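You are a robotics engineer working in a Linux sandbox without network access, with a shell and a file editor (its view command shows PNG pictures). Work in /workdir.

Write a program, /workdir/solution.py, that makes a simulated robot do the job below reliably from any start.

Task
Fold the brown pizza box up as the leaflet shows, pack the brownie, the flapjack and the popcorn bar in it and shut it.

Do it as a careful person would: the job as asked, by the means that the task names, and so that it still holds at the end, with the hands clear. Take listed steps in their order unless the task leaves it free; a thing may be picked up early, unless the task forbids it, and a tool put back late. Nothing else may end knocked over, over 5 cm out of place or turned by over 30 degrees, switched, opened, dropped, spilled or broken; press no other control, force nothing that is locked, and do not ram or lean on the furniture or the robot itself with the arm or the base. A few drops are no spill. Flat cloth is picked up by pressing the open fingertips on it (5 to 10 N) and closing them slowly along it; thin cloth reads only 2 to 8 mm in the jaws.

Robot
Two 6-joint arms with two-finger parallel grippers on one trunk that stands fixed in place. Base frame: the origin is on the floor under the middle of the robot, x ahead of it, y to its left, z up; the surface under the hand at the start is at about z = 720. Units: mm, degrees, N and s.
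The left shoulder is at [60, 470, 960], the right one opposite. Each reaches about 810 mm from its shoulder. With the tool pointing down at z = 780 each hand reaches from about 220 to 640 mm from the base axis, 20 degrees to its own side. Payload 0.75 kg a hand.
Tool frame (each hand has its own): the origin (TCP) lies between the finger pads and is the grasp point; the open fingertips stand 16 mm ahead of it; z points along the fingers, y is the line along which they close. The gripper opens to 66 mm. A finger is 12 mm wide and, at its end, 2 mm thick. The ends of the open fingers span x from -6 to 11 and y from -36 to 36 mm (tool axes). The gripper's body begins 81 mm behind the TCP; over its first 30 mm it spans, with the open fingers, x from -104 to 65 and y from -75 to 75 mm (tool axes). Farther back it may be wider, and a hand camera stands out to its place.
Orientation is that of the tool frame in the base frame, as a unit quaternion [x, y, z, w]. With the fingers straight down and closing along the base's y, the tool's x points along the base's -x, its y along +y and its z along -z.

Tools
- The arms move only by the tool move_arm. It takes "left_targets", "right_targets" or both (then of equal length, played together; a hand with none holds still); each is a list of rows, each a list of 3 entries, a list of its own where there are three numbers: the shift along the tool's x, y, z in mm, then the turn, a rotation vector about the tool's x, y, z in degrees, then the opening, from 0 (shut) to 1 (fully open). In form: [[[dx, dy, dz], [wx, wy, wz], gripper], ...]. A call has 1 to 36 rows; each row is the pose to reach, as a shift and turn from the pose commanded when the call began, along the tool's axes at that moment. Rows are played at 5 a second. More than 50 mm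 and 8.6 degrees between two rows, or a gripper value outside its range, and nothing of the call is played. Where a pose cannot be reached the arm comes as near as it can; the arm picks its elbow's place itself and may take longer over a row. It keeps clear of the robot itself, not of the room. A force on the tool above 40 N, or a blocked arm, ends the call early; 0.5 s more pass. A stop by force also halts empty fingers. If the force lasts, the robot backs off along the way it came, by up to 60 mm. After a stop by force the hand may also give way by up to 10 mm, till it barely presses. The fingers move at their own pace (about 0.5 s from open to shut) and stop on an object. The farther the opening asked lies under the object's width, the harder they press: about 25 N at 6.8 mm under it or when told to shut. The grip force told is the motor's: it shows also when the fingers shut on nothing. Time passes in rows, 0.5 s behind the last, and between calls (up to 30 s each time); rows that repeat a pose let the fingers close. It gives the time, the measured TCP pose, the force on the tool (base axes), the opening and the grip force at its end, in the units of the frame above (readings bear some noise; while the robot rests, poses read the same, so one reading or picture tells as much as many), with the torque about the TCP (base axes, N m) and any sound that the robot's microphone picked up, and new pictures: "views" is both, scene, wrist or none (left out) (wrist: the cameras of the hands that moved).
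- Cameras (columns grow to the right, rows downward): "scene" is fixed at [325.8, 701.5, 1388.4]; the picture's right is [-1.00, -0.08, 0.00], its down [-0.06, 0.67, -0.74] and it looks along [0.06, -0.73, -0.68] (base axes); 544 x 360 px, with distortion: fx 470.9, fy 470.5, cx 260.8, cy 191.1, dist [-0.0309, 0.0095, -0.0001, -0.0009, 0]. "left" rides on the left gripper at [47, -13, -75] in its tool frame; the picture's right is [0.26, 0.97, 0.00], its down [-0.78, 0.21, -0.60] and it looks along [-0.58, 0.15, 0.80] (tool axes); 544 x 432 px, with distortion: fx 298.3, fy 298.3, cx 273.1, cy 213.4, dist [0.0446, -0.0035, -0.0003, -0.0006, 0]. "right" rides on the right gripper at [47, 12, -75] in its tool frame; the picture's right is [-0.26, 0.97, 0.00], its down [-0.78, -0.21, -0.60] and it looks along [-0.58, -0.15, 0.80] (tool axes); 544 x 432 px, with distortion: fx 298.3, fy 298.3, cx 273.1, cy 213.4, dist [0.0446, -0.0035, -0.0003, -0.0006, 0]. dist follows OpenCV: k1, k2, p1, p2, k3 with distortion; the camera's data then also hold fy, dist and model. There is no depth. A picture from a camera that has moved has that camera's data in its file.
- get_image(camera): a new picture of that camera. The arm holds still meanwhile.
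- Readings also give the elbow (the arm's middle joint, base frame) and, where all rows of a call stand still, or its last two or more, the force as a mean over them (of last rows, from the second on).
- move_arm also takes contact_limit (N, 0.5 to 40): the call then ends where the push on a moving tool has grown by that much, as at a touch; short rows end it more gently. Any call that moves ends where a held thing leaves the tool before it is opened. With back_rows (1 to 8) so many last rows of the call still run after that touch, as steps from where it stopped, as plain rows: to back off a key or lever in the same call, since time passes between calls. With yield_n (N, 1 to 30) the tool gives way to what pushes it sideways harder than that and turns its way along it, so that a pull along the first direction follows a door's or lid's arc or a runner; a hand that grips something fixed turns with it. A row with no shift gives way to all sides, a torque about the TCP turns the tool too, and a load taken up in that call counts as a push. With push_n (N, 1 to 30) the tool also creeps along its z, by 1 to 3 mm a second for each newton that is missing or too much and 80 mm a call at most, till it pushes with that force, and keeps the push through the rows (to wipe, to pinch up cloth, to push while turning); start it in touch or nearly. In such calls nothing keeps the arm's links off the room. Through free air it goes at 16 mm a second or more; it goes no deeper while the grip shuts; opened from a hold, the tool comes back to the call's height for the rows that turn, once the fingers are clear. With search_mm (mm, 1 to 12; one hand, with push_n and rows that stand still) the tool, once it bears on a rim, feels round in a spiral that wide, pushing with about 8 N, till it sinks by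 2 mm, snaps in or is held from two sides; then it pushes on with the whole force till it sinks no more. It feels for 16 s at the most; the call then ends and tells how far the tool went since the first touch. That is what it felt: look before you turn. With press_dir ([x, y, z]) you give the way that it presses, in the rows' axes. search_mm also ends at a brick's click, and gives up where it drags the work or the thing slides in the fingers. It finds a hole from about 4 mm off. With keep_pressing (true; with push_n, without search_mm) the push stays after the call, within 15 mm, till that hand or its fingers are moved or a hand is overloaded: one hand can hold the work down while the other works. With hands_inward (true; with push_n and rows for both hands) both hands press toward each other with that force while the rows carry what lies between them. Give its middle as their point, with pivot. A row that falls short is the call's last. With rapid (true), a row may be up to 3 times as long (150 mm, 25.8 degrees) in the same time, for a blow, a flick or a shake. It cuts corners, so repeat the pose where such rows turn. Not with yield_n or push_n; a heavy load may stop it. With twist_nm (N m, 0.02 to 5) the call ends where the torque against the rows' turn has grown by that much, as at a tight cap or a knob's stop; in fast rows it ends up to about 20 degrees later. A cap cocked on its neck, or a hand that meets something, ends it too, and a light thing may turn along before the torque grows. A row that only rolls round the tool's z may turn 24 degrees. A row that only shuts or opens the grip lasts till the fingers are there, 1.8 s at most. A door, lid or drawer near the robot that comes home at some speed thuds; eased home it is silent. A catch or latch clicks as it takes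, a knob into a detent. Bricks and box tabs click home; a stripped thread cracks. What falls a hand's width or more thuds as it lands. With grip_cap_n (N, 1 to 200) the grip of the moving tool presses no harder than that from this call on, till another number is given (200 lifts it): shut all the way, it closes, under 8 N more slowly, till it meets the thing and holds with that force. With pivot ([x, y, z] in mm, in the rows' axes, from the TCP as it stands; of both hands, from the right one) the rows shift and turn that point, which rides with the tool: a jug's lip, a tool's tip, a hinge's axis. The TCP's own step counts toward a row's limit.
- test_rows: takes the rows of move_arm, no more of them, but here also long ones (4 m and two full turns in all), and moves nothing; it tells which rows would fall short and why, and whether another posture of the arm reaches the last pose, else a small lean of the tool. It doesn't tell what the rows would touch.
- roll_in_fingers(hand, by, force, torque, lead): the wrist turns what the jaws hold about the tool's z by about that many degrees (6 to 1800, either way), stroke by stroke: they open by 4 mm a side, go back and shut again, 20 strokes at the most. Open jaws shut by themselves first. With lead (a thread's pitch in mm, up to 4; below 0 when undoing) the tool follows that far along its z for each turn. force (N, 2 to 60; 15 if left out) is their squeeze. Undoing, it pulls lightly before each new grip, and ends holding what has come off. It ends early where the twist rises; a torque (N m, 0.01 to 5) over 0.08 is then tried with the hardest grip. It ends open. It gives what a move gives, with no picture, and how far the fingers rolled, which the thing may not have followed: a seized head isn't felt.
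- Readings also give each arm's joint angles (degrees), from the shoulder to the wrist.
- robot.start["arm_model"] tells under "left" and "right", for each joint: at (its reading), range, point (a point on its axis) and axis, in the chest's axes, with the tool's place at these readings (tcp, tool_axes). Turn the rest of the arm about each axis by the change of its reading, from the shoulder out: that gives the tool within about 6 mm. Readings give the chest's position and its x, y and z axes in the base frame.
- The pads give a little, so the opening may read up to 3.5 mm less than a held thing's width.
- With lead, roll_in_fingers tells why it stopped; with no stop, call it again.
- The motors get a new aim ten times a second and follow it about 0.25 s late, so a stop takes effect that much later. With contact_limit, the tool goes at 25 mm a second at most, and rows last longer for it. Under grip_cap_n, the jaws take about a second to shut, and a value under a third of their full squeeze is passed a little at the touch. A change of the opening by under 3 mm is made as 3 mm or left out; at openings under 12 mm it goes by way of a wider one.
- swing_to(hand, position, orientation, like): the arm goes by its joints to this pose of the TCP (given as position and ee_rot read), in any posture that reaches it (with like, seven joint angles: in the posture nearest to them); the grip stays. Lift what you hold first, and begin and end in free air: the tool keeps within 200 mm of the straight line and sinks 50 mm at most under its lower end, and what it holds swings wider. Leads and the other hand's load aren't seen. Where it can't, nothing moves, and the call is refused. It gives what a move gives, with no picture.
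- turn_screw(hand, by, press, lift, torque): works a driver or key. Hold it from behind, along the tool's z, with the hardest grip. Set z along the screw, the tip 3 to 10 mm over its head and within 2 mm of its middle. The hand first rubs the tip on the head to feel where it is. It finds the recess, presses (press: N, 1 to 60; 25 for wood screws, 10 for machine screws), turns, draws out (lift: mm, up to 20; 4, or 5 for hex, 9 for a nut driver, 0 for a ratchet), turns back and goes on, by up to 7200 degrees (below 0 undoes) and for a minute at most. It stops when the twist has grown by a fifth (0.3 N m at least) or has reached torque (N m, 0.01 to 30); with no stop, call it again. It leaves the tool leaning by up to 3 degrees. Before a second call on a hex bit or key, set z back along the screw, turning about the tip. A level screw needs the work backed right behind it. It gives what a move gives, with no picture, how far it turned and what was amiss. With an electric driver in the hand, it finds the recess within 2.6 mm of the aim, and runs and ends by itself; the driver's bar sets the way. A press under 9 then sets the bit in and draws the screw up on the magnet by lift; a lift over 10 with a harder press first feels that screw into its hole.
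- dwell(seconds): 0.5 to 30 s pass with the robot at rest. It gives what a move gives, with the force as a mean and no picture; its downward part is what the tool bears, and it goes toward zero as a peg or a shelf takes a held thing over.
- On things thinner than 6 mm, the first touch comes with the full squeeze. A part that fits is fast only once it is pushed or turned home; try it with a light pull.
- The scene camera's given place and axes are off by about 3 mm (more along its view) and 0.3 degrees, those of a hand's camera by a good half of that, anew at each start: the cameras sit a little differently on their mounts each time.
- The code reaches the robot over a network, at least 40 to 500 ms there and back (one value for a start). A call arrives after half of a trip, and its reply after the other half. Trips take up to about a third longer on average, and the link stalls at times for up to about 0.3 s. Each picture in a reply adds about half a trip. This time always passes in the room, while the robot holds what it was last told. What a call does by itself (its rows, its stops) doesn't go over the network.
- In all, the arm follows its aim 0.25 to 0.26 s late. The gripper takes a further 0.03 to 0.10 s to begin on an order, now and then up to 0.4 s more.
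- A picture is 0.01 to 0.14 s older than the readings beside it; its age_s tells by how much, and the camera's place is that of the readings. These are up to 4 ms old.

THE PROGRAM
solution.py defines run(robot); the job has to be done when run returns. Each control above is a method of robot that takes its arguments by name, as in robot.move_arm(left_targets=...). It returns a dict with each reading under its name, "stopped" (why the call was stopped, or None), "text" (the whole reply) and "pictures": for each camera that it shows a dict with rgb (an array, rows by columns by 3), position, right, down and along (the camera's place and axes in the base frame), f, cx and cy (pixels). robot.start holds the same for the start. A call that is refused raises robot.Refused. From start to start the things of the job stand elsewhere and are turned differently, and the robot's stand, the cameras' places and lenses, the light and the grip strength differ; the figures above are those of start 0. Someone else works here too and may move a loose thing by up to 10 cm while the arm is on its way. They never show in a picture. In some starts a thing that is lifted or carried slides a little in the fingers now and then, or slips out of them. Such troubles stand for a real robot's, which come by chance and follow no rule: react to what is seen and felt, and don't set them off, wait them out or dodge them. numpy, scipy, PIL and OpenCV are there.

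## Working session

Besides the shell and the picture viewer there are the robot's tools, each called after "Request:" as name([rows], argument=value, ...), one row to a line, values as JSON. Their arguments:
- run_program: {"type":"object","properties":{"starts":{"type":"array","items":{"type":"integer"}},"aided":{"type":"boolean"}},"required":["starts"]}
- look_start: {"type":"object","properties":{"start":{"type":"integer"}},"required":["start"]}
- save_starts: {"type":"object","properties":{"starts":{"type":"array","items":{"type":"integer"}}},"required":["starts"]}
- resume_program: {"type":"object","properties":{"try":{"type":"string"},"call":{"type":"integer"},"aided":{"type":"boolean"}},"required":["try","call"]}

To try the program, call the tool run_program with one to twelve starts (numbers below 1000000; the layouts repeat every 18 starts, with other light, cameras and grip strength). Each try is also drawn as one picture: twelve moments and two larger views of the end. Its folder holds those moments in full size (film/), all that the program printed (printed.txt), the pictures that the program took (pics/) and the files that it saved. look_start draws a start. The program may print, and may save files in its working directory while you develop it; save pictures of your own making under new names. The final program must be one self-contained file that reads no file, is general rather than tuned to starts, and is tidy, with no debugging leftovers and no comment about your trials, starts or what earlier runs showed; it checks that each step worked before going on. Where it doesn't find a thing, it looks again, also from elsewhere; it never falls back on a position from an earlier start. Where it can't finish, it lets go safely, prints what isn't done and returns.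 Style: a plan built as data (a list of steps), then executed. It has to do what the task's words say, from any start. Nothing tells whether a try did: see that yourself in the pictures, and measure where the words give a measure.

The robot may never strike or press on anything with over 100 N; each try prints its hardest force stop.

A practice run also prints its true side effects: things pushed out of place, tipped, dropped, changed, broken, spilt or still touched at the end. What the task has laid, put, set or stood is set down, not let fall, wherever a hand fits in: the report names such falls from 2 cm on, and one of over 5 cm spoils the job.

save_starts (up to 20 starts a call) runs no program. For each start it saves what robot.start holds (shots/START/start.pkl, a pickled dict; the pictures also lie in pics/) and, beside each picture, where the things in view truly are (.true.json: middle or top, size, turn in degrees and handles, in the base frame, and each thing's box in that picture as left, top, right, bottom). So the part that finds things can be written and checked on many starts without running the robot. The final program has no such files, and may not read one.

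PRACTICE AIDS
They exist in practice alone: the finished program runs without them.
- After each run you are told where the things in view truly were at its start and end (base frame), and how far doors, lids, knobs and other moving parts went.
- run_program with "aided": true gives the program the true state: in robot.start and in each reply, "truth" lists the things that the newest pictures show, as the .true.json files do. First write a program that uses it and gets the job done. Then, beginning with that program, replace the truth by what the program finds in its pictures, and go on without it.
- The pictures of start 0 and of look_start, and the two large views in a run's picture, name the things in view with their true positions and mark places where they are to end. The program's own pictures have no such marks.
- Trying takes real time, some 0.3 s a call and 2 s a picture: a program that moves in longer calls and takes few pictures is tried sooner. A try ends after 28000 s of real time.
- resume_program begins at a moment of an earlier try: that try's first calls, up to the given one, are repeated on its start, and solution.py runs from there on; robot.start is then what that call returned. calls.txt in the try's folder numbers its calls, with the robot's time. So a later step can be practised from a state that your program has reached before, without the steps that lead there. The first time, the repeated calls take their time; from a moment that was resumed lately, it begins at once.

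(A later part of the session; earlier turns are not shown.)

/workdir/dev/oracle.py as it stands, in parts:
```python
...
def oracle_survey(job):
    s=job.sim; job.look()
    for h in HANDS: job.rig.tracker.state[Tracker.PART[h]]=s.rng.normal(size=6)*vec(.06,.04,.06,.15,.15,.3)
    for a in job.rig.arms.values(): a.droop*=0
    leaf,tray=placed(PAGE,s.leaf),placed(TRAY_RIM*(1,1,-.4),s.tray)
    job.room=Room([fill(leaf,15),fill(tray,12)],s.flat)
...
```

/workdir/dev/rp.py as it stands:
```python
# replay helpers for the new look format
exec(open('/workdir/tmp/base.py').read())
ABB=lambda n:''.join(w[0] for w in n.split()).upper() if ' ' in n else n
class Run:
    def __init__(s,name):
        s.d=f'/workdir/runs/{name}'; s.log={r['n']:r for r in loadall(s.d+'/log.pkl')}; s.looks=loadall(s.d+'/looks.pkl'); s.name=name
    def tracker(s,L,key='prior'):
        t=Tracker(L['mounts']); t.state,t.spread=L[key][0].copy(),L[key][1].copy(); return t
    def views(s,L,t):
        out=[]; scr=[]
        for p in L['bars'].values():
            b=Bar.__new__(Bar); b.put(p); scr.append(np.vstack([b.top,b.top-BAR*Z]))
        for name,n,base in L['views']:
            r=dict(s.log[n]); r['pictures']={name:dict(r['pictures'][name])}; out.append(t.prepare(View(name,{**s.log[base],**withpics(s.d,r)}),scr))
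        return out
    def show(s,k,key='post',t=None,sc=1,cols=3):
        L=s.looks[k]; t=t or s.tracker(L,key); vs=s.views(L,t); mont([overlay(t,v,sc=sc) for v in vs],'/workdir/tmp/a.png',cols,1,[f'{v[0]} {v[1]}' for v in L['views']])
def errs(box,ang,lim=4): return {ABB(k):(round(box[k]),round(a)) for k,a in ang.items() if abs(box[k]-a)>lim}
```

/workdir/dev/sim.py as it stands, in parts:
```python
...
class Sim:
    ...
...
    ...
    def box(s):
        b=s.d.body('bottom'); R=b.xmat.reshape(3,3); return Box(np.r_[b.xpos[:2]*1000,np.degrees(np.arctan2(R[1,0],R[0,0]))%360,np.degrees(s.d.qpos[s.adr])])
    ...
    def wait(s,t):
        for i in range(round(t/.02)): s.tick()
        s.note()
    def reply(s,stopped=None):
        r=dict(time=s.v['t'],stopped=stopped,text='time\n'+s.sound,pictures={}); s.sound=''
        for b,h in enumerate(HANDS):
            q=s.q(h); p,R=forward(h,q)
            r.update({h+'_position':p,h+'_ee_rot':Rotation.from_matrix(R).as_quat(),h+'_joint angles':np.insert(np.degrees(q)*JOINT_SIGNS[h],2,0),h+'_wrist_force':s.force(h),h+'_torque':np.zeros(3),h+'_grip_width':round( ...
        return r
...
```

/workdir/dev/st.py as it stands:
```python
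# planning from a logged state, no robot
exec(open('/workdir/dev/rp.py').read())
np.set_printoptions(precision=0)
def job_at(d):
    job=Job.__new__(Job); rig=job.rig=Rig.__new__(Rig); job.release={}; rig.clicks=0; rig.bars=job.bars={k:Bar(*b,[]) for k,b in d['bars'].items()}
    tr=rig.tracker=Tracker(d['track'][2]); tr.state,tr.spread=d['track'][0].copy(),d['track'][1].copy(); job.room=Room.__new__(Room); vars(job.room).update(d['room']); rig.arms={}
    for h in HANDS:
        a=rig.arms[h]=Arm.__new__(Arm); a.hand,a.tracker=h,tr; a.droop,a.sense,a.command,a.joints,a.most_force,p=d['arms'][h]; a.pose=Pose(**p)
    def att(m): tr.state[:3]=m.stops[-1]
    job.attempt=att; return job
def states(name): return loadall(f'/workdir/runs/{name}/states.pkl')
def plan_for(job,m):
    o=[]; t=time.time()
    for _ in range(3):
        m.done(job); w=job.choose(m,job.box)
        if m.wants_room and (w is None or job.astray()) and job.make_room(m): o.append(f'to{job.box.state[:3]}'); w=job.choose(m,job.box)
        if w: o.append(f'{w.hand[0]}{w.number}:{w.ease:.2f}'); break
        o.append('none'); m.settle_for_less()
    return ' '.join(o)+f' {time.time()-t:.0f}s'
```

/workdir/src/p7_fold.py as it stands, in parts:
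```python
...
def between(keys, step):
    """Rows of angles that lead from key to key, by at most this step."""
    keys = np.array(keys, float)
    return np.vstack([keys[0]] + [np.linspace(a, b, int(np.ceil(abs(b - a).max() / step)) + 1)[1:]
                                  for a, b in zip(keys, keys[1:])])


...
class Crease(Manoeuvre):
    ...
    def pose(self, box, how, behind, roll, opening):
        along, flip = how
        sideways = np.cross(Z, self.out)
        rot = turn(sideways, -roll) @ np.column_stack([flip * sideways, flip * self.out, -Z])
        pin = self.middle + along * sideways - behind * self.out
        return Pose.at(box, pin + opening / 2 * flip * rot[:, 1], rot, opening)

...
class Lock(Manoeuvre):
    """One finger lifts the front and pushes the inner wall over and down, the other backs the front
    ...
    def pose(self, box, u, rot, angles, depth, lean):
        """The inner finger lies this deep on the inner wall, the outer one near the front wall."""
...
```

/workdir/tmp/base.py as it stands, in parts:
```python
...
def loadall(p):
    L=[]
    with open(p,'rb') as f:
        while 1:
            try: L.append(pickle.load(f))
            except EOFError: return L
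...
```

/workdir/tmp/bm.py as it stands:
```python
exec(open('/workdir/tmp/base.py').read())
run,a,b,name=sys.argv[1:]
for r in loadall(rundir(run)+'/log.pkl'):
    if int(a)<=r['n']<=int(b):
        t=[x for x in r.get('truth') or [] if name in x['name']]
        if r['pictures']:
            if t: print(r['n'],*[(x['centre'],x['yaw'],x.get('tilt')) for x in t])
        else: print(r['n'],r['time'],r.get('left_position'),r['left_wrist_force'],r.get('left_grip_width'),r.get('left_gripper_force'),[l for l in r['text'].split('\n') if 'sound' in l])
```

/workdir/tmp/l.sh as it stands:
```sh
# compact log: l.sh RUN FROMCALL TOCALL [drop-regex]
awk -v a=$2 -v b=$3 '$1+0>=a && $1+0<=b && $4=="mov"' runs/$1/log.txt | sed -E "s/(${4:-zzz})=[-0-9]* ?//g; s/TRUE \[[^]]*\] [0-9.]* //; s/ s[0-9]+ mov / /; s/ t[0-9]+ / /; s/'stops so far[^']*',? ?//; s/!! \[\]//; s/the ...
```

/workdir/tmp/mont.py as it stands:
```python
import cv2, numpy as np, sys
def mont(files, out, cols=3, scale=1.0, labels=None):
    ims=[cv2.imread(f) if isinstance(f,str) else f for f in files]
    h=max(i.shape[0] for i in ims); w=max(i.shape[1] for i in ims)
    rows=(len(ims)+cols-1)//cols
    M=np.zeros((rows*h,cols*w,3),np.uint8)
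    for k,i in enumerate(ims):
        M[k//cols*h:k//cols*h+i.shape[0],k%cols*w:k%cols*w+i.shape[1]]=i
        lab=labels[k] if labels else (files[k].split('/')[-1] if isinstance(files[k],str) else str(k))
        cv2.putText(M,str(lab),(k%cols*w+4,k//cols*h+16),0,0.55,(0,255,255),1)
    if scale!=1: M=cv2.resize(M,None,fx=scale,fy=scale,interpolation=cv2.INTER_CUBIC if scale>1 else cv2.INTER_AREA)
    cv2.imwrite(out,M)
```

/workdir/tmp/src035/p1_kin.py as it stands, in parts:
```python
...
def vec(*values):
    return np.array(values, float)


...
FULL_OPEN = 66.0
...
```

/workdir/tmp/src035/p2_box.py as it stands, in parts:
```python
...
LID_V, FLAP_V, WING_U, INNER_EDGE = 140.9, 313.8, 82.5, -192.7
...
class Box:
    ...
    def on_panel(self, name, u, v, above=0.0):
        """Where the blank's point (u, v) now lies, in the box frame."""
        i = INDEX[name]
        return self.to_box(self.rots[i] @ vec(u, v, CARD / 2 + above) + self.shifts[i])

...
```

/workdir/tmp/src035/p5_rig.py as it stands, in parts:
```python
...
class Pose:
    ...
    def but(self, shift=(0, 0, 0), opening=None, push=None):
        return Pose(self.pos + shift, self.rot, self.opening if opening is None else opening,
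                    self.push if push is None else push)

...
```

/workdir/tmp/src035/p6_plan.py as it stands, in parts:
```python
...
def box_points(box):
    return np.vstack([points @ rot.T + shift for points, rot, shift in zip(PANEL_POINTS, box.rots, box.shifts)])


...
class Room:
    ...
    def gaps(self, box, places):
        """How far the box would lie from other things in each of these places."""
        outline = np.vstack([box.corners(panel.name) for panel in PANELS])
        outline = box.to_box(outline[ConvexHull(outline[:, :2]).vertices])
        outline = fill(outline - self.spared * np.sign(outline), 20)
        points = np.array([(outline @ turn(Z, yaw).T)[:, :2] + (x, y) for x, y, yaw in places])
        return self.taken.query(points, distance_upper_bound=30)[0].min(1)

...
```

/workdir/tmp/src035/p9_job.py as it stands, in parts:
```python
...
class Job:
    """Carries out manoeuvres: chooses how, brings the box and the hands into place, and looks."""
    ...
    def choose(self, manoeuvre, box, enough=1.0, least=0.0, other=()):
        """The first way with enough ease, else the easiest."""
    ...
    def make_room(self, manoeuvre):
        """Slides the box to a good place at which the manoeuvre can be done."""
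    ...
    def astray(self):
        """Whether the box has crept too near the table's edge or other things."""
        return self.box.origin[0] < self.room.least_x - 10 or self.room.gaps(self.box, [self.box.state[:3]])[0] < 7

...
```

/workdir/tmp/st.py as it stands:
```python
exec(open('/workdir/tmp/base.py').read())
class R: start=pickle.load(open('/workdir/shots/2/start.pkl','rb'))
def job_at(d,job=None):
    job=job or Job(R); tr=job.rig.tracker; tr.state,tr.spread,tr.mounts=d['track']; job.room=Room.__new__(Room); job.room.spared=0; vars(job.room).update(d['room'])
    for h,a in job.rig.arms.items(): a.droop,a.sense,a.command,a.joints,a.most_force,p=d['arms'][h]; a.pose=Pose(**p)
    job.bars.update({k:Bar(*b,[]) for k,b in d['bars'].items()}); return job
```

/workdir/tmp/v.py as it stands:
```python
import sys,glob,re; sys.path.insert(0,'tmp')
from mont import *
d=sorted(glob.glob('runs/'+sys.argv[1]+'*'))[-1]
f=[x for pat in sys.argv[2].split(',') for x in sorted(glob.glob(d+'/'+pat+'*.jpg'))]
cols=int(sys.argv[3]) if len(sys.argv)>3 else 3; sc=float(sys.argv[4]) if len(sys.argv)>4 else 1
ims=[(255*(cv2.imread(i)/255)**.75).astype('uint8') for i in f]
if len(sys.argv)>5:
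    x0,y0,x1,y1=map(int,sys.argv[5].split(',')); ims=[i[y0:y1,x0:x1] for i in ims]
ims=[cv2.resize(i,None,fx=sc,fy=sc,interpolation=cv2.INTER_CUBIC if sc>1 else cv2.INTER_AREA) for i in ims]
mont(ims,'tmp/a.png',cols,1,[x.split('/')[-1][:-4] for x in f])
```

```bash
cd /workdir && bash tmp/l.sh 035_start89 344 392 | cut -c1-150; grep -n "EST" runs/035_start89/log.txt | tail -12 | cut -c1-150; ls runs/035_start89 | grep "_3[5-8][0-9]_" | tr '\n' ' '; python3 tmp/bm.py 035_start89 300 440 'small baking tray' | tail -12
```

```text
344 r4: e[1.1 3.1 -1 ] F[12 2 3] g2.2/21.8 
345 r8: e[-0.6 1 0.3] F[2 1 -4] g66.1/0.0 
348 r36: e[-1.1 1.9 1.1] F[8 -1 0] g66.1/0.1 
349 r8: e[-1.5 2.4 1.9] F[9 1 3] g66.1/0.1 
350 l22: e[-1.3 -0.4 -2.3] F[-1 -7 2] g66.1/0.0 
353 r6: e[0.3 -0.5 -0.2] F[7 1 4] g0.0/17.3 
354 z[3.3 3.3] r7: e[-1.6 -2.4 2.8] F[9 2 26] g0.0/17.1 
355 z[0.8 0.8] l8: e[-0.2 -0.7 -0.6] F[-0 -8 7] g0.0/17.0 
356 l34: e[-2.2 -7.8 -3.4] F[-4 -30 21] g51.8/4.3 
357 l4: e[-1.9 -15.3 6.7] F[0 3 -2] g50.1/0.4 !! ['stopped in row 2 (left hand): FORCE
358 l10: e[-0.1 -2.3 -0.6] F[2 1 -6] g66.1/0.1 
360 r14: e[1.3 -0.8 -1.3] F[0 1 -5] g66.1/0.1 
365 l24: e[0.1 0.1 3.5] F[-2 7 -0] g66.1/0.1 
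366 r36: e[-0.2 1.4 -1.1] F[10 1 2] g66.1/0.0 
367 r8: e[0.3 0.7 -1.8] F[8 1 1] g66.1/0.1 
369 r5: e[0.2 0.1 -1.4] F[-2 0 3] g36.4/0.0 
370 r6: e[3.2 2.5 -3.1] F[-6 0 -4] g2.5/21.8 
371 r8: e[1.1 0.8 -0.4] F[-2 1 -4] g66.1/0.0 
374 r36: e[-1.4 -1.4 1.1] F[8 -1 -0] g66.1/0.1 
375 r8: e[-2.7 -0.6 0.6] F[9 0 2] g66.1/0.1 
376 l20: e[-2.7 -2.2 -3.9] F[-1 -8 3] g66.1/0.0 
379 r6: e[-1 0.4 1.5] F[7 0 4] g0.0/15.8 
380 z[3.5 3.5] r7: e[-1.8 -0.4 3 ] F[3 2 23] g0.0/15.6 
381 l8: e[-0.1 2.6 4.4] F[-2 -12 15] g38.4/1.4 
382 l13: e[0.1 -14.1 -5.1] F[-1 4 2] g38.1/0.3 !! ['stopped in row 4 (left hand): FORCE
383 l13: e[0.5 -5 -2.7] F[-0 -1 -5] g66.1/0.1 
385 r14: e[1.8 0.1 -2 ] F[1 -0 -5] g66.1/0.1 
390 r3: e[-0.6 -1.4 -1.3] F[4 1 2] g66.1/0.1 
391 l4: e[0.3 0.6 -3 ] F[-1 2 2] g66.1/0.0 
472:      65 EST [ 344.9 -111.5  212.4] top=11 NS=85 NFE=96 NBE=92 FS=92 FFE=97 FBE=93 sup 0.84/78 0.1s
486:      66 EST [ 355.9 -119.8  213.3] front=14 top=95 inner=83 NS=86 NFE=96 NBE=92 FS=93 FFE=92 FBE=91 sup 0.86/150 2.9s
491:      67 EST [ 356.5 -120.   213.4] front=16 top=94 inner=84 NS=86 NFE=97 NBE=92 FS=93 FFE=93 FBE=91 sup 0.89/37 0.0s
497:      68 EST [332.9 -96.4 213.4] front=17 top=94 inner=84 NS=86 NFE=97 NBE=92 FS=93 FFE=93 FBE=94 sup 0.85/35 0.7s
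505:      69 EST [331.3 -95.5 213.1] front=15 top=93 inner=84 NS=84 NFE=97 NBE=92 FS=93 FFE=93 FBE=93 sup 0.83/89 0.1s
518:      70 EST [333.2 -95.2 213.3] front=15 top=96 inner=83 NS=85 NFE=97 NBE=92 FS=93 FFE=90 FBE=92 sup 0.81/134 2.4s
523:      71 EST [332.8 -94.9 213.3] front=15 top=97 inner=84 NS=86 NFE=96 NBE=92 FS=93 FFE=90 FBE=92 sup 0.77/94 0.1s
536:      72 EST [333.7 -94.5 213.5] front=13 top=97 inner=82 NS=86 NFE=97 NBE=92 FS=93 FFE=90 FBE=91 sup 0.82/138 2.4s
541:      73 EST [333.3 -94.4 213.5] front=13 top=97 inner=82 NS=86 NFE=97 NBE=92 FS=93 FFE=90 FBE=91 sup 0.82/91 0.1s
554:      74 EST [334.1 -94.4 213.6] front=12 top=97 inner=82 NS=86 NFE=96 NBE=92 FS=93 FFE=90 FBE=92 sup 0.81/140 2.4s
559:      75 EST [333.  -94.6 213.6] front=13 top=97 inner=83 NS=86 NFE=96 NBE=92 FS=93 FFE=90 FBE=92 sup 0.82/83 0.1s
572:      76 EST [335.6 -95.7 213.9] front=6 top=79 inner=91 NS=86 NFE=96 NBE=92 FS=96 FFE=90 FBE=92 sup 0.82/114 2.4s
left_352_s6.jpg left_362_s6.jpg left_378_s6.jpg left_387_s6.jpg right_351_s6.jpg right_363_s6.jpg right_368_s6.jpg right_372_s6.jpg right_377_s6.jpg right_388_s6.jpg scene_364_s6.jpg scene_373_s6.jpg scene_389_s6.jpg 420 1016.6 [263.7, 10.4, 846.5] [-0.6, 1.1, -0.9] 66.1 0.0 []
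421 1019.0 [270.8, 19.8, 792.9] [0.4, 1.4, 3.2] 66.1 0.0 []
424 1021.1 [270.7, 20.0, 792.6] [-0.7, 0.7, 2.3] 66.1 0.1 []
425 1023.1 [270.8, 20.1, 792.2] [0.8, 1.8, 3.0] 66.1 0.0 []
426 1026.1 [271.0, 13.5, 752.1] [-8.3, 19.7, 26.3] 37.5 2.5 []
427 1027.0 [271.8, 12.1, 753.1] [-1.4, 1.1, 4.9] 37.5 3.0 []
428 1030.6 [273.7, 14.2, 849.9] [-0.9, 0.9, -5.8] 66.1 0.1 []
429 1031.4 [274.1, 11.9, 851.4] [-3.0, 7.4, 2.0] 66.1 0.0 []
430 1035.2 [274.6, 11.3, 851.8] [-2.4, 5.9, 1.7] 66.1 0.1 []
431 1036.0 [274.7, 11.2, 851.7] [-1.9, 7.9, 1.8] 66.1 0.1 []
435 1040.4 [273.4, 10.4, 846.4] [-1.1, 2.0, 1.2] 66.1 0.0 []
436 1042.0 [273.5, 10.3, 846.4] [-0.8, 2.5, 1.7] 66.1 0.1 []
```

```bash
cd /workdir && python3 tmp/v.py 035_start89 'left_352*,right_351*,left_362*,right_363*,scene_364*,left_378*' 3 0.9
```

```text
(no output)
```

View /workdir/tmp/a.png

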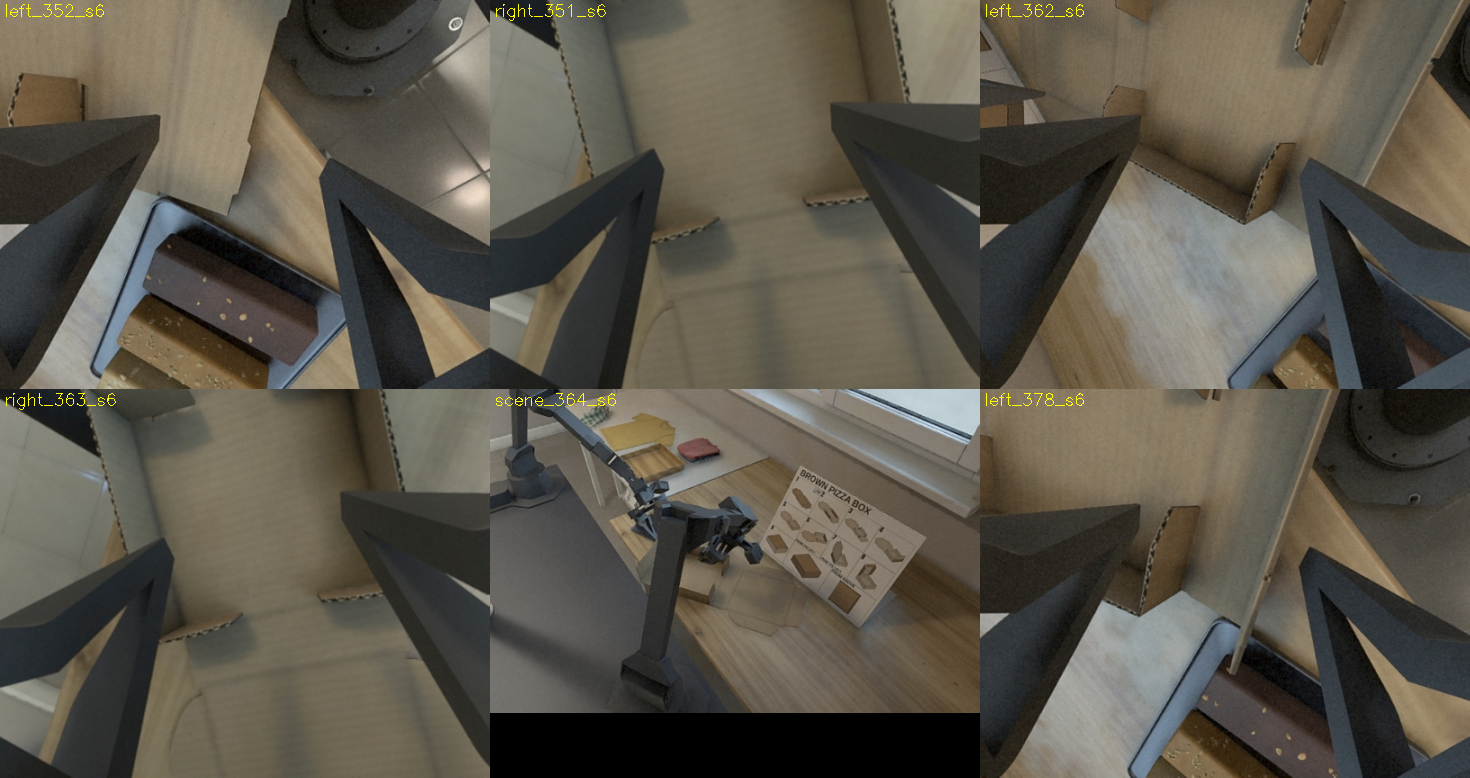

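```bash
cd /workdir && cat > tmp/q9.py <<'E'
exec(open('/workdir/tmp/st.py').read()); np.set_printoptions(precision=1)
for d in ('035_start89','034_start71','035_start77'):
    last=None
    for r in loadall(f'/workdir/runs/{d}/log.pkl'):
        for t in (r.get('pictures') and r.get('truth') or []):
            if 'tray' in t['name']:
                p=vec(*t['centre'][:2],t['yaw'])
                if last is None or abs(p-last).max()>1.5: print(d,r['n'],r['tag'],p); last=p
job=None
for d in ('035_start77','035_start89'):
  for s in loadall(f'/workdir/runs/{d}/states.pkl'):
    if s['tag']=='s6' and s['ang']['top']>8 and s['ang']['top']<30:
        job=job_at(s,job); m=Lock(); m.least_ease=.5; w=job.choose(m,job.box,1,0.01)
        print(d,s['call'],job.box.state[:3],'astray',job.astray(),'gap %.0f'%job.room.gaps(job.box,[job.box.state[:3]])[0],'leastx %.0f'%job.room.least_x,'spared',job.room.spared,w and (w.number,round(w.ease,2),round(w.hold.ease,2)))
E
python3 tmp/q9.py; sed -n 1,200p dev/loc.py; grep -n "hinge\|yield\|soft" dev/sim.py | head -30
```

```text
035_start89 0  [451. 122. -47.]
035_start89 312 s6 [453. 128. -46.]
035_start89 324 s6 [416. 170. -69.]
034_start71 0  [451. 122. -47.]
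034_start71 423 s7 [455. 129. -45.]
035_start77 0  [380. 195. 133.]
035_start77 231 [ 347.3 -177.6  176.5] astray False gap inf leastx 274 spared 0 None
035_start77 242 [ 346.5 -185.8  177.2] astray False gap inf leastx 274 spared 0 None
035_start77 242 [ 346.5 -185.8  177.2] astray False gap inf leastx 274 spared 0 None
035_start77 249 [ 274.4 -111.4  195.4] astray False gap 18 leastx 274 spared 0 (17, np.float64(0.27), np.float64(1.04))
035_start77 249 [ 274.4 -111.4  195.4] astray False gap 18 leastx 274 spared 0 (17, np.float64(0.27), np.float64(1.04))
035_start77 256 [ 274.1 -110.8  195. ] astray False gap 17 leastx 274 spared 0 (17, np.float64(0.45), np.float64(1.04))
035_start77 256 [ 274.1 -110.8  195. ] astray False gap 17 leastx 274 spared 0 (17, np.float64(0.45), np.float64(1.04))
035_start77 263 [ 274.2 -111.1  195.2] astray False gap 17 leastx 274 spared 0 (17, np.float64(0.34), np.float64(1.04))
035_start77 263 [ 274.2 -111.1  195.2] astray False gap 17 leastx 274 spared 0 (17, np.float64(0.34), np.float64(1.04))
035_start77 270 [ 274.  -112.4  195. ] astray False gap 18 leastx 274 spared 0 (17, np.float64(0.41), np.float64(1.04))
035_start77 270 [ 274.  -112.4  195. ] astray False gap 18 leastx 274 spared 0 (17, np.float64(0.41), np.float64(1.04))
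035_start77 277 [ 274.8 -112.   194.7] astray False gap 16 leastx 274 spared 0 (17, np.float64(0.62), np.float64(1.04))
035_start89 331 [ 338.7 -160.8  207.2] astray False gap inf leastx 335 spared 5 None
035_start89 331 [ 338.7 -160.8  207.2] astray False gap inf leastx 335 spared 10 None
035_start89 331 [ 338.7 -160.8  207.2] astray False gap inf leastx 335 spared 10 None
035_start89 338 [ 347.4 -113.4  212.6] astray False gap 15 leastx 335 spared 10 (17, np.float64(0.25), np.float64(1.04))
035_start89 338 [ 347.4 -113.4  212.6] astray False gap 15 leastx 335 spared 10 (17, np.float64(0.25), np.float64(1.04))
035_start89 345 [ 346.9 -112.7  212.4] astray False gap 16 leastx 335 spared 10 (17, np.float64(0.29), np.float64(1.04))
# local run: loc.py STARTS [from [to]] [-v] [-p]   (states are cached per step in /tmp/st)
import sys; ARG=sys.argv[1:]
exec(open('/workdir/dev/sim.py').read())
V='-v' in ARG; PIC='-p' in ARG; ARG=[a for a in ARG if a[0]!='-']; os.makedirs('/tmp/st',exist_ok=True); np.set_printoptions(precision=0)
ABB=lambda n:''.join(w[0] for w in n.split()).upper() if ' ' in n else n
def ANG(b,ref=None): return ' '.join(f"{ABB(p.name)}={b[p.name]:.0f}" for p in PANELS[1:] if abs(b[p.name]-(ref[p.name] if ref else 0))>1.5)
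exec(open('/workdir/dev/oracle.py').read())
def one(st):
    PLAN=build_plan(); s=Sim(st); out=[]; ims=[]; a,b=int(ARG[1]) if len(ARG)>1 else 0,int(ARG[2]) if len(ARG)>2 else len(PLAN); s.last_y=box_points(s.box())[:,1].min()-10
    if a: s.load(pickle.load(open(f'/tmp/st/{st}_{a}','rb')))
    job=Job(s); job.sim=s; oracle_survey(job); mv=s.move_arm; ref=[s.box()]
    def move(**k):
        r=mv(**k)
        if V: print(f"   t{r['time']:.0f}",*[f"{h[0]}{len(k[h+'_targets'])} e{(job.rig.arms[h].measured(r).pos-job.rig.arms[h].pose.pos)@job.box.axes} F{r[h+'_wrist_force']@job.box.axes} g{r[h+'_grip_width']:.0f}/{r[h+'_gripper_force']:.0f}" for h in HANDS if h+'_targets' in k],s.box().state[:3],ANG(s.box(),ref[0]),r['stopped'] or '',r['text'][5:],*([{h:job.rig.arms[h].pose.pos for h in HANDS if h+'_targets' in k}.popitem()[1],{k:round(f) for k,f in s.hits.items() if f>25}] if 'POS' in os.environ else []))
        if PIC: ims.append(s.draw(*eval(os.environ.get('EYE','()'))))
        return r
    def each(i,T):
        if (ANG(s.box(),ref[0]) or "ALL" in os.environ) and i%int(os.environ['EACH'])==0:
            print(f'      [{len(ims)}]',i,ANG(s.box(),ref[0]),*[f"F{s.force(h)@job.box.axes} g{s.d.qpos[8*HANDS.index(h)+6]*2000:.0f}" for h in T],s.box().state[:3])
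            if PIC: ims.append(s.draw(*eval(os.environ.get('EYE','()'))))
    if 'EACH' in os.environ: s.each=each
    if 'TRIES' in os.environ:
        for _,m in PLAN: m[-1].tries=int(os.environ['TRIES'])
    s.move_arm=move; att=job.attempt
    def attempt(m):
        ref[0]=s.box(); s.hits={}; s.peak[:]=0; n=len(out)
        try: return att(m)
        except Trouble as e: out.append(f'!{e}'); raise (KeyError() if 'no room' in str(e) or sum(o[0]=='!' for o in out[-3:])==3 else e)
        finally:
            bad=[f'{k[0]}/{k[1]}:{f:.0f}' for k,f in s.hits.items() if f>.3 and not(('finger' in k[0] and k[1][:4] not in('left','righ')) or k[0]=='table' and 'finger' in k[1])]; s.hits={}
            if len(out)==n: out.append((f'drag{s.box().state[:3]}' if isinstance(m,Drag) else ANG(s.box(),ref[0]) or (f'P{s.box().to_box(s.bars()[BARN.index(m.name)][0])}' if isinstance(m,Pack) else '-'))+(' HIT'+str(bad) if bad else ''))
            if V: print(out[-1])
    job.attempt=attempt; t0=time.time(); ok=True
    for i in range(a,b):
        try: job.carry_out(PLAN[i][1])
        except (Trouble,KeyError) as e: ok=False
        if not ok: out.append(f'FAILED {i}'); break
        pickle.dump(s.save(),open(f'/tmp/st/{st}_{i+1}','wb'))
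    if PIC: mont(eval('ims['+os.environ.get('SEL','-12:')+']'),'/workdir/tmp/a.png',4,1,list(map(str,range(20))))
    return f"{st}: {s.v['t']:.0f}s ({time.time()-t0:.0f}) "+', '.join(out)
if 1:
    import multiprocessing as mp; sts=eval(ARG[0]); sts=[sts] if isinstance(sts,int) else list(sts); one.__module__='__main__'
    for r in (mp.Pool(2).imap(one,sts) if len(sts)>1 else map(one,sts)): print(r,flush=True)
```

```bash
cd /workdir && grep -A12 "STEP 6" runs/035_start89/out.txt | head -12; bash tmp/l.sh 035_start89 298 332 | cut -c1-150; grep "EST" runs/035_start89/log.txt | sed -n '54,64p' | cut -c1-60;  ls runs/035_start89 | grep "_3[0-3][0-9]_" | tr '\n' ' '; grep -n -i "crease\|plast\|frictionloss\|stiff" dev/sim.py | cut -c1-260 | head
```

```text
STEP 6 t771
303 Crease top=5 FFE=95/98
315 Carry [ 336. -154.  207.] 
315 Crease 
322 Crease top=13/9
333 Lock 
333 Carry [ 347. -113.  213.] 
333 Lock 
340 Carry [ 347. -113.  212.] 
340 Lock 
347 ! a move was cut short (stopped in row 2 (left hand): the force on the tool passed its limit at 40 N (the readings are from after the stop); the commanded pose is now the measured one)
364 Carry [333. -96. 213.] 
298 l5: e[0.1 -0.2 -0.4] F[5 -12 3] g0.0/16.9 
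299 l14: e[0.5 -1.4 -7 ] F[-0 0 -5] g66.1/0.1 
300 r11: e[-1.3 -3.3 2.2] F[1 -0 -5] g66.1/0.0 
304 l20: e[-1.5 2.3 7.6] F[-6 4 0] g66.1/0.0 
305 r22: e[3.8 3 -8.3] F[-1 -2 3] g66.1/0.0 
307 r2: e[2.4 -0.1 -2.8] F[8 14 3] g66.1/0.0 
308 z[3.4 0.9] r9: e[-0.3 -3 0.8] F[-1 -3 15] g65.5/0.1 
309 z[3.4 2.5] r7: e[1.5 3.4 0.1] F[-6 -14 14] g59.1/4.5 
310 z[3.9 3.9] r34: e[2.6 16.8 -14.8] F[-0 0 10] g0.0/14.4 
311 r23: e[-1.1 1.5 -0.5] F[9 16 0] g66.1/0.1 
313 r9: e[-0.4 -3.2 3.1] F[-4 -9 -3] g66.1/0.1 
316 r20: e[-0.4 0.8 -1.7] F[8 4 1] g66.1/0.1 
318 r5: e[-1.2 -0.4 1.6] F[-1 -2 3] g36.4/0.0 
319 r14: e[-0.8 1.1 0.4] F[6 6 4] g2.5/22.0 
320 r8: e[-0.4 0.8 -0.5] F[-1 1 -5] g65.5/0.0 
323 r28: e[1.2 -0.2 -1.2] F[-1 1 3] g65.5/0.1 
325 r2: e[1.1 -0 -0.1] F[10 7 3] g65.5/0.1 
326 z[4.1 1.7] r9: e[-1.2 -2.5 1.6] F[-3 -4 17] g65.5/0.1 
327 z[3.9 3.4] r7: e[0.8 -0.1 0.8] F[-8 -12 13] g60.2/4.7 
328 r34: e[1.5 -1.2 -0.4] F[-1 -8 14] g50.1/8.1 
329 r16: e[0.7 -0.5 0.1] F[9 9 1] g66.1/0.0 
331 r8: e[-1.8 -0.4 2.6] F[-8 -4 -3] g66.1/0.1 
      53 EST [ 396.3 -214.6  170.7] NS=87 NFE=79 NBE=92 FS=9
      54 EST [ 400.5 -213.4  170.1] NS=86 NFE=97 NBE=91 FS=9
      55 EST [ 402.1 -213.1  170.1] NS=86 NFE=97 NBE=91 FS=9
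      56 EST [ 405.4 -205.1  169.2] top=5 NS=85 NFE=97 NBE=9
      57 EST [ 404.1 -206.1  169.4] top=5 NS=85 NFE=97 NBE=9
      58 EST [ 335.6 -153.5  207.2] top=5 NS=85 NFE=97 NBE=9
      59 EST [ 337.  -151.3  207.1] top=5 NS=85 NFE=97 NBE=9
      60 EST [ 338.7 -160.8  207.2] top=13 NS=86 NFE=96 NBE=
      61 EST [ 337.5 -162.   207.3] top=12 NS=86 NFE=96 NBE=
      62 EST [ 347.4 -113.4  212.6] top=11 NS=86 NFE=96 NBE=
      63 EST [ 348.  -114.6  212.6] top=11 NS=86 NFE=96 NBE=
left_301_s5.jpg right_302_s5.jpg right_306_s6.jpg right_312_s6.jpg right_314_s6.jpg right_317_s6.jpg right_321_s6.jpg right_324_s6.jpg right_330_s6.jpg right_332_s6.jpg right_335_s6.jpg right_339_s6.jpg scene_303_s5.jpg scene_315_s6.jpg scene_322_s6.jpg scene_333_s6.jpg 22:            head=f'pos="{S(own-org)}"><joint name="{n}" axis="{S(p.axis,1)}" range="{-.8 if "ear" in n else -.035} 3.05" armature="4e-5" damping="0.004" frictionloss="{6e-5*np.linalg.norm(c[0]-c[-1])}" solimpfriction=".999 .9999 .001"/>' if p.parent else f'
28:            J=lambda i,ax:f'<joint name="{h}{i}" axis="{S(ax,1)}" armature="{[.1,.4,.4,.05,.05,.02][i]}" damping="{[7,22,18,4,4,.8][i]}" frictionloss="{fr[i]}" solimpfriction=".999 .9999 .001" solreffriction=".004 1"/>'
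31:            hand+=''.join(f'<body pos="{S(HAND_LENGTH*Z)}" gravcomp="1"><joint name="{h}f{sg}" type="slide" axis="0 {sg} 0" range="0 .033" armature=".25" damping="60" frictionloss=".4"/><geom name="{h} finger{sg}" type="mesh" mesh="f{sg}" mass=".05" priorit
42:        s.k0=m.jnt_stiffness[s.jid]=np.array([s.k*np.linalg.norm(p.corners[0]-p.corners[-1]) for p in PANELS[1:]])
62:        m.jnt_stiffness[s.jid]=s.k0*np.where(v['lock'],2,(14-.01*abs(r))/(14+.667*abs(r)))
```

```bash
cd /workdir && python3 tmp/v.py 035_start89 'scene_303*,scene_315*,scene_322*,right_306*,right_312*,right_324*' 3 0.9; sed -n 40,75p dev/sim.py | cut -c1-330
```

```text
        s.d=d=mujoco.MjData(m); st=pickle.load(open(f'/workdir/shots/{start%18}/start.pkl','rb'))
        s.adr=np.array([m.joint(p.name).qposadr[0] for p in PANELS[1:]]); s.jid=np.array([m.joint(p.name).id for p in PANELS[1:]])
        s.k0=m.jnt_stiffness[s.jid]=np.array([s.k*np.linalg.norm(p.corners[0]-p.corners[-1]) for p in PANELS[1:]])
        s.v=dict(rest=np.zeros(14),top=np.zeros(14),lock=np.zeros(14,bool),cmd={},cap={h:25 for h in HANDS},g={h:66. for h in HANDS},aim={},t=0.)
        for b,h in enumerate(HANDS):
            q=read_joints(st,h); d.qpos[8*b:8*b+8]=[*q,.033,.033]; d.ctrl[7*b:7*b+7]=[*q,.033]; s.v['cmd'][h]=forward(h,q); s.v['aim'][h]=q
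        mujoco.mj_forward(m,d); s.hits={}; s.peak=np.zeros(14); s.sound=''; s.start=s.reply()
    def each(s,i,T): pass
    def save(s): return deepcopy((s.d.qpos,s.d.qvel,s.d.ctrl,s.v))
    def load(s,x): s.d.qpos[:],s.d.qvel[:],s.d.ctrl[:],s.v=deepcopy(x); s.tick(); s.start=s.reply()
    def q(s,h): b=8*HANDS.index(h); return s.d.qpos[b:b+6].copy()
    def box(s):
        b=s.d.body('bottom'); R=b.xmat.reshape(3,3); return Box(np.r_[b.xpos[:2]*1000,np.degrees(np.arctan2(R[1,0],R[0,0]))%360,np.degrees(s.d.qpos[s.adr])])
    def bars(s): return [(s.d.body(n).xpos*1000,np.degrees(np.arctan2(*s.d.body(n).xmat[[3,0]]))) for n in BARN if mujoco.mj_name2id(s.m,1,n)>0]
    def force(s,h):
        b=7*HANDS.index(h); fr=np.zeros(s.m.nv); k=s.d.efc_type==1; fr[s.d.efc_id[k]]=s.d.efc_force[k]
        return -np.linalg.pinv(jacobian(h,s.q(h))[:3].T/1000)@(s.d.actuator_force[b:b+6]-(s.m.dof_damping*s.d.qvel)[b//7*8:][:6]+fr[b//7*8:][:6]*vec(0,.42,0,0,0,0))
    def tick(s):
        v,m,d=s.v,s.m,s.d; th=np.degrees(d.qpos[s.adr]); r=v['rest']; s.peak=np.maximum(s.peak,th)
        r[:]=np.maximum(r,np.minimum(.6*(th-14),1e9)); v['top']=np.maximum(v['top'],r); r[:]=np.minimum(r,th+14+.3*r); r+=np.maximum(.6*th-r,0)*.02/7
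        for ids,on in(([3,4],s.catch and th[3:5].sum()>176 and th[3]>80),([0,1,2],th[:3].sum()>266 and th[1]>78)):
            if on and not v['lock'][ids[0]]: v['lock'][ids]=True; s.sound='heard: click'
        m.jnt_stiffness[s.jid]=s.k0*np.where(v['lock'],2,(14-.01*abs(r))/(14+.667*abs(r)))
        m.qpos_spring[s.adr]=np.radians(np.where(v['lock'],90+0*th,r))
        for b,h in enumerate(HANDS):
            c=d.ctrl[7*b:7*b+7]; c[:6]+=(v['aim'][h]-c[:6])*.12; rate=.02*(.066 if v['cap'][h]>=25 or v['g'][h]/2000>c[6] else .033)
            c[6]+=np.clip((v['g'][h] if v['g'][h]>0 else -6.8)/2000-c[6],-rate,rate); c[6]=max(c[6],d.qpos[8*b+6]-.004); m.actuator_forcerange[7*b+6,0]=-2*min(v['cap'][h],25)
        mujoco.mj_step(m,d,10); v['t']+=.02
    def note(s):
        f=np.zeros(6)
        for i,(a,b) in enumerate(s.d.contact.geom):
            if max(s.m.geom_contype[a],s.m.geom_contype[b])>1 or 0<min(a,b)<4 and s.m.geom(max(a,b)).name not in BARN:
                mujoco.mj_contactForce(s.m,s.d,i,f); k=tuple(s.m.geom(x).name for x in sorted((a,b))); s.hits[k]=max(s.hits.get(k,0),f[0])
    def wait(s,t):
        for i in range(round(t/.02)): s.tick()
        s.note()
```

View /workdir/tmp/a.png

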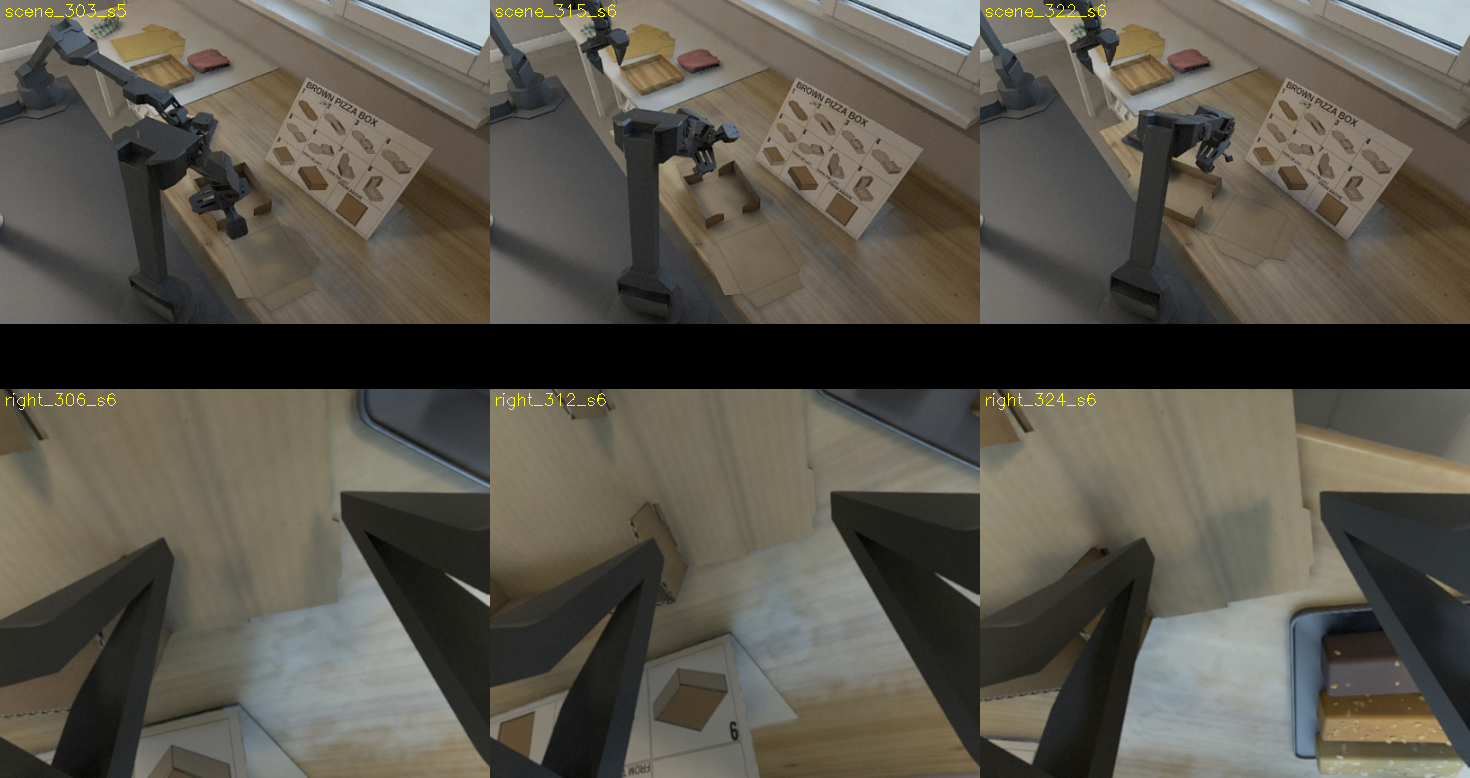

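```bash
cd /workdir && cp -r src tmp/src035b && sed -i "s/    if a: s.load(pickle.load/    s.k0[0]*=float(os.environ.get('FRONT',1))\n    if a: s.load(pickle.load/; s/pickle.dump(s.save(),open(f'\/tmp\/st\/{st}_{i+1}','wb'))/'FRONT' in os.environ or pickle.dump(s.save(),open(f'\/tmp\/st\/{st}_{i+1}','wb'))/" dev/loc.py && export OMP_NUM_THREADS=1; ls /tmp/st | tr '\n' ' '; for f in 1 1.4 1.8; do echo F $f; time FRONT=$f TRIES=1 timeout 200 python3 dev/loc.py '(8,10)' 6 7; done 2>&1 | grep -v "^$\|user\|sys"
```

```text
0_1 0_10 0_11 0_12 0_13 0_14 0_15 0_16 0_17 0_18 0_19 0_2 0_3 0_4 0_5 0_6 0_7 0_8 0_9 10_1 10_10 10_11 10_12 10_13 10_14 10_15 10_16 10_17 10_18 10_19 10_2 10_3 10_4 10_5 10_6 10_7 10_8 10_9 11_1 11_10 11_11 11_12 11_13 11_14 11_15 11_16 11_17 11_18 11_19 11_2 11_3 11_4 11_5 11_6 11_7 11_8 11_9 12_1 12_10 12_11 12_12 12_13 12_14 12_15 12_2 12_3 12_4 12_5 12_6 12_7 12_8 12_9 13_1 13_10 13_11 13_12 13_13 13_14 13_15 13_2 13_3 13_4 13_5 13_6 13_7 13_8 13_9 16_1 16_10 16_11 16_12 16_13 16_14 16_15 16_2 16_3 16_4 16_5 16_6 16_7 16_8 16_9 1_1 1_10 1_11 1_12 1_13 1_14 1_15 1_16 1_17 1_18 1_19 1_2 1_3 1_4 1_5 1_6 1_7 1_8 1_9 2_1 2_10 2_11 2_12 2_13 2_14 2_15 2_16 2_17 2_18 2_19 2_2 2_3 2_4 2_5 2_6 2_7 2_8 2_9 3_1 3_10 3_11 3_12 3_13 3_14 3_15 3_16 3_17 3_18 3_19 3_2 3_3 3_4 3_5 3_6 3_7 3_8 3_9 4_1 4_10 4_11 4_12 4_13 4_14 4_15 4_2 4_3 4_4 4_5 4_6 4_7 4_8 4_9 5_1 5_10 5_11 5_12 5_13 5_14 5_15 5_16 5_17 5_18 5_19 5_2 5_3 5_4 5_5 5_6 5_7 5_8 5_9 6_1 6_10 6_11 6_12 6_13 6_14 6_15 6_16 6_17 6_18 6_19 6_2 6_3 6_4 6_5 6_6 6_7 6_8 6_9 7_1 7_10 7_11 7_12 7_13 7_14 7_15 7_16 7_17 7_18 7_19 7_2 7_3 7_4 7_5 7_6 7_7 7_8 7_9 8_1 8_10 8_11 8_12 8_13 8_14 8_15 8_16 8_17 8_18 8_19 8_2 8_3 8_4 8_5 8_6 8_7 8_8 8_9 9_1 9_10 9_11 9_12 9_13 9_14 9_15 9_16 9_17 9_18 9_19 9_2 9_3 9_4 9_5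 9_6 9_7 9_8 9_9 F 1
8: 409s (0) 
10: 335s (0) 
real	0m0.828s
F 1.4
8: 409s (0) 
10: 335s (0) 
real	0m0.712s
F 1.8
8: 409s (0) 
10: 335s (0) 
real	0m0.688s
```

```bash
cd /workdir && sed -i "s/^import multiprocessing as mp/import multiprocessing as mp; one.__module__='__main__'/" tmp/lk2.py; export OMP_NUM_THREADS=1; time EACH=4 python3 tmp/lk2.py 8 '(1,1.5,2,2.5)' 1 | sed 's/\(\[[- ]*0 *1[12] *-*0\] \)*//g' | cut -c1-600
```

```text
1: |Lock [-0. 12. -0.] peak[ 0. 12.  0.] click0 []
1.5: |Lock [-0. 12. -0.] peak[ 0. 12.  0.] click0 []
2: |Lock [-0. 12. -0.] peak[ 0. 12.  0.] click0 []
2.5: |Lock [-0. 12.  0.] peak[ 0. 12.  0.] click0 []
real	0m8.768s
user	0m15.256s
sys	0m0.179s
```

```bash
cd /workdir && export OMP_NUM_THREADS=1; time EACH=4 python3 tmp/lk2.py 8 '(1,1.5,2,2.5)' 2 | sed 's/\(\[[- ]*0 *1[12] *-*0\] \)*//g' | cut -c1-500
```

```text
1: |Lock [-0. 12. -0.] peak[ 0. 12.  0.] click0 [] [-0 14 1] [ 3 27 9] [ 9 35 14] [17 42 16] [35 49 16] [44 65 18] [54 71 18] [69 70 18] [79 68 18] [88 76 22] [91 81 28] [90 89 29] [90 92 39] [90 92 52] [90 92 63] [90 92 63] [90 92 64] [90 92 64] [91 89 71] [ 90 74 107] [89 89 90] [89 89 90] [90 91 90] [91 91 90] [91 91 90] [90 90 90] [90 90 90] [90 90 90] |Lock [90. 90. 90.] peak[ 91.  92. 107.] click1 [('left finger-1', 'inner')]
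1.5: |Lock [-0. 12. -0.] peak[ 0. 12.  0.] click0 [] [-0 19 4] [ 4 30 11] [10 38 15] [18 45 16] [35 56 17] [38 76 18] [18 96 14] [ 21 121 17] [ 19 126 18] [ 11 140 20] [ 11 141 21] [ 11 141 22] [ 11 140 23] !a move was cut short (force) [ 10 137 25] [ 13 129 23] [15 86 12] |Lock [15. 85. 12.] peak[ 38. 141.  25.] click0 []
2: |Lock [-0. 12. -0.] peak[ 0. 12.  0.] click0 [] [-0 19 4] [ 4 30 11] [10 39 15] [14 49 16] [ 2 27 2] [ 2 27 2] [ 2 27 3] [ 2 27 3] [ 2 27 3] [ 2 27 3] [ 2 27 3] [ 2 27 3] [ 2 27 3] [ 2 28 3] [ 2 28 3] [ 2 28 3] [ 2 28 3] [ 2 28 3] [ 2 28 3] [ 2 28 3] [ 1 28 3] [ 1 28 3] [ 1 28 3] [ 1 28 3] |Lock [ 2. 28.  3.] peak[16. 63. 18.] click0 []
2.5: |Lock [-0. 12.  0.] peak[ 0. 12.  0.] click0 [] [-0 19 4] [ 4 31 11] [ 9 40 14] [11 53 17] [ 1 26 2] [ 1 26 2] [ 1 26 2] [ 1 26 2] [ 1 26 2] [ 1 26 2] [ 1 26 2] [ 1 26 2] [ 1 26 2] [ 1 27 2] [ 1 27 2] [ 1 27 2] [ 1 27 2] [ 1 27 2] [ 1 27 2] [ 1 27 2] [ 1 27 2] [ 1 27 2] [ 1 27 2] [ 1 27 3] |Lock [ 1. 27.  3.] peak[13. 61. 17.] click0 []
real	0m24.516s
user	0m40.233s
sys	0m0.128s
```

```bash
cd /workdir && cat > tmp/x6.py <<'E'
def poses(self, box, u, rot, first_lean):
    start = [box[name] for name in self.HINGES]
    depth = np.clip(box.on_panel("inner", u, INNER_EDGE)[2] - 4, 4, 16)
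    poses = [self.pose(box, u, rot, angles, max(depth, np.interp(angles.sum(), *DP)),
                       np.interp(angles.sum(), LP, (first_lean, 42, 36, 0)))
             for angles in between(np.maximum([start, *self.ARC], start), 7)]
    poses += [self.pose(box, u, rot, angles, 6, lean) for *angles, lean in self.TUCK]
    before = poses[0].but(-12 * box.axes[:, 1], push=(0, 0, 0))
    return [before.but(60 * Z, opening=FULL_OPEN), before] + poses
Lock.poses=poses; LP=(80,140,175,235)
E
cat > tmp/pre.py <<'E'
import sys
exec(open('/workdir/dev/sim.py').read()); exec(open('/workdir/dev/oracle.py').read())
for st in (8,10):
    s=Sim(st); s.last_y=box_points(s.box())[:,1].min()-10; s.load(pickle.load(open(f'/tmp/st/{st}_6','rb')))
    s.v['rest'][1]=12; s.d.qpos[s.adr[1]]=np.radians(12); s.wait(.5); s.start=s.reply()
    job=Job(s); job.sim=s; oracle_survey(job); job.make_room(Lock()); print(s.box().state[:6]); pickle.dump(s.save(),open(f'/tmp/st/{st}_L','wb'))
E
export OMP_NUM_THREADS=1; python3 tmp/pre.py; sed -i "s/{st}_6/{st}_L/" tmp/lk2.py
for dp in "((30,110,150,190),(4,24,24,4))" "((30,110,150,190),(4,34,30,4))" "((30,90,150,190),(4,30,16,4))"; do echo $dp; X="exec(open('tmp/x6.py').read()); DP=$dp" python3 tmp/lk2.py 8 '(0.7,1,1.5,2,2.5,3.2)' 1 | cut -c1-120; done
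```

```text
[ 333.03 -111.29  165.21   -0.     11.75   -0.  ]
[371.62 -50.46 182.02   0.01  11.88  -0.05]
((30,110,150,190),(4,24,24,4))
0.7: !a move was cut short (force) |Lock [18. 52.  5.] peak[46. 97. 18.] click0 [('left finger1', 'top')]
1: !a move was cut short (force) |Lock [13. 58.  5.] peak[ 34. 106.  18.] click0 []
1.5: !a move was cut short (force) |Lock [ 4. 85. 12.] peak[ 19. 142.  26.] click0 []
2: !a move was cut short (force) |Lock [ 2. 85. 12.] peak[ 15. 143.  26.] click0 []
2.5: !a move was cut short (force) |Lock [ 2. 85. 11.] peak[ 12. 143.  26.] click0 []
3.2: !a move was cut short (force) |Lock [ 2. 85. 11.] peak[  9. 143.  26.] click0 []
((30,110,150,190),(4,34,30,4))
0.7: !a move was cut short (force) |Lock [12. 66.  5.] peak[ 34. 119.  18.] click0 []
1: !a move was cut short (force) |Lock [ 7. 85. 12.] peak[ 23. 142.  25.] click0 []
1.5: !a move was cut short (force) |Lock [ 3. 85. 12.] peak[ 13. 142.  26.] click0 []
2: !a move was cut short (force) |Lock [ 2. 85. 12.] peak[ 11. 142.  26.] click0 []
2.5: |Lock [ 2. 87. 15.] peak[  9. 142.  31.] click0 []
3.2: |Lock [ 2. 87. 15.] peak[  8. 142.  31.] click0 []
((30,90,150,190),(4,30,16,4))
0.7: |Lock [90. 90. 90.] peak[ 91.  91. 107.] click1 []
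1: |Lock [90. 90. 90.] peak[ 91.  91. 108.] click1 [('left finger1', 'front')]
1.5: !a move was cut short (force) |Lock [ 2. 86. 11.] peak[ 15. 143.  25.] click0 []
2: !a move was cut short (force) |Lock [ 1. 86. 11.] peak[ 12. 143.  25.] click0 []
2.5: !a move was cut short (force) |Lock [ 1. 86. 11.] peak[  9. 143.  25.] click0 []
3.2: !a move was cut short (force) |Lock [ 1. 86. 11.] peak[  7. 143.  25.] click0 []
```

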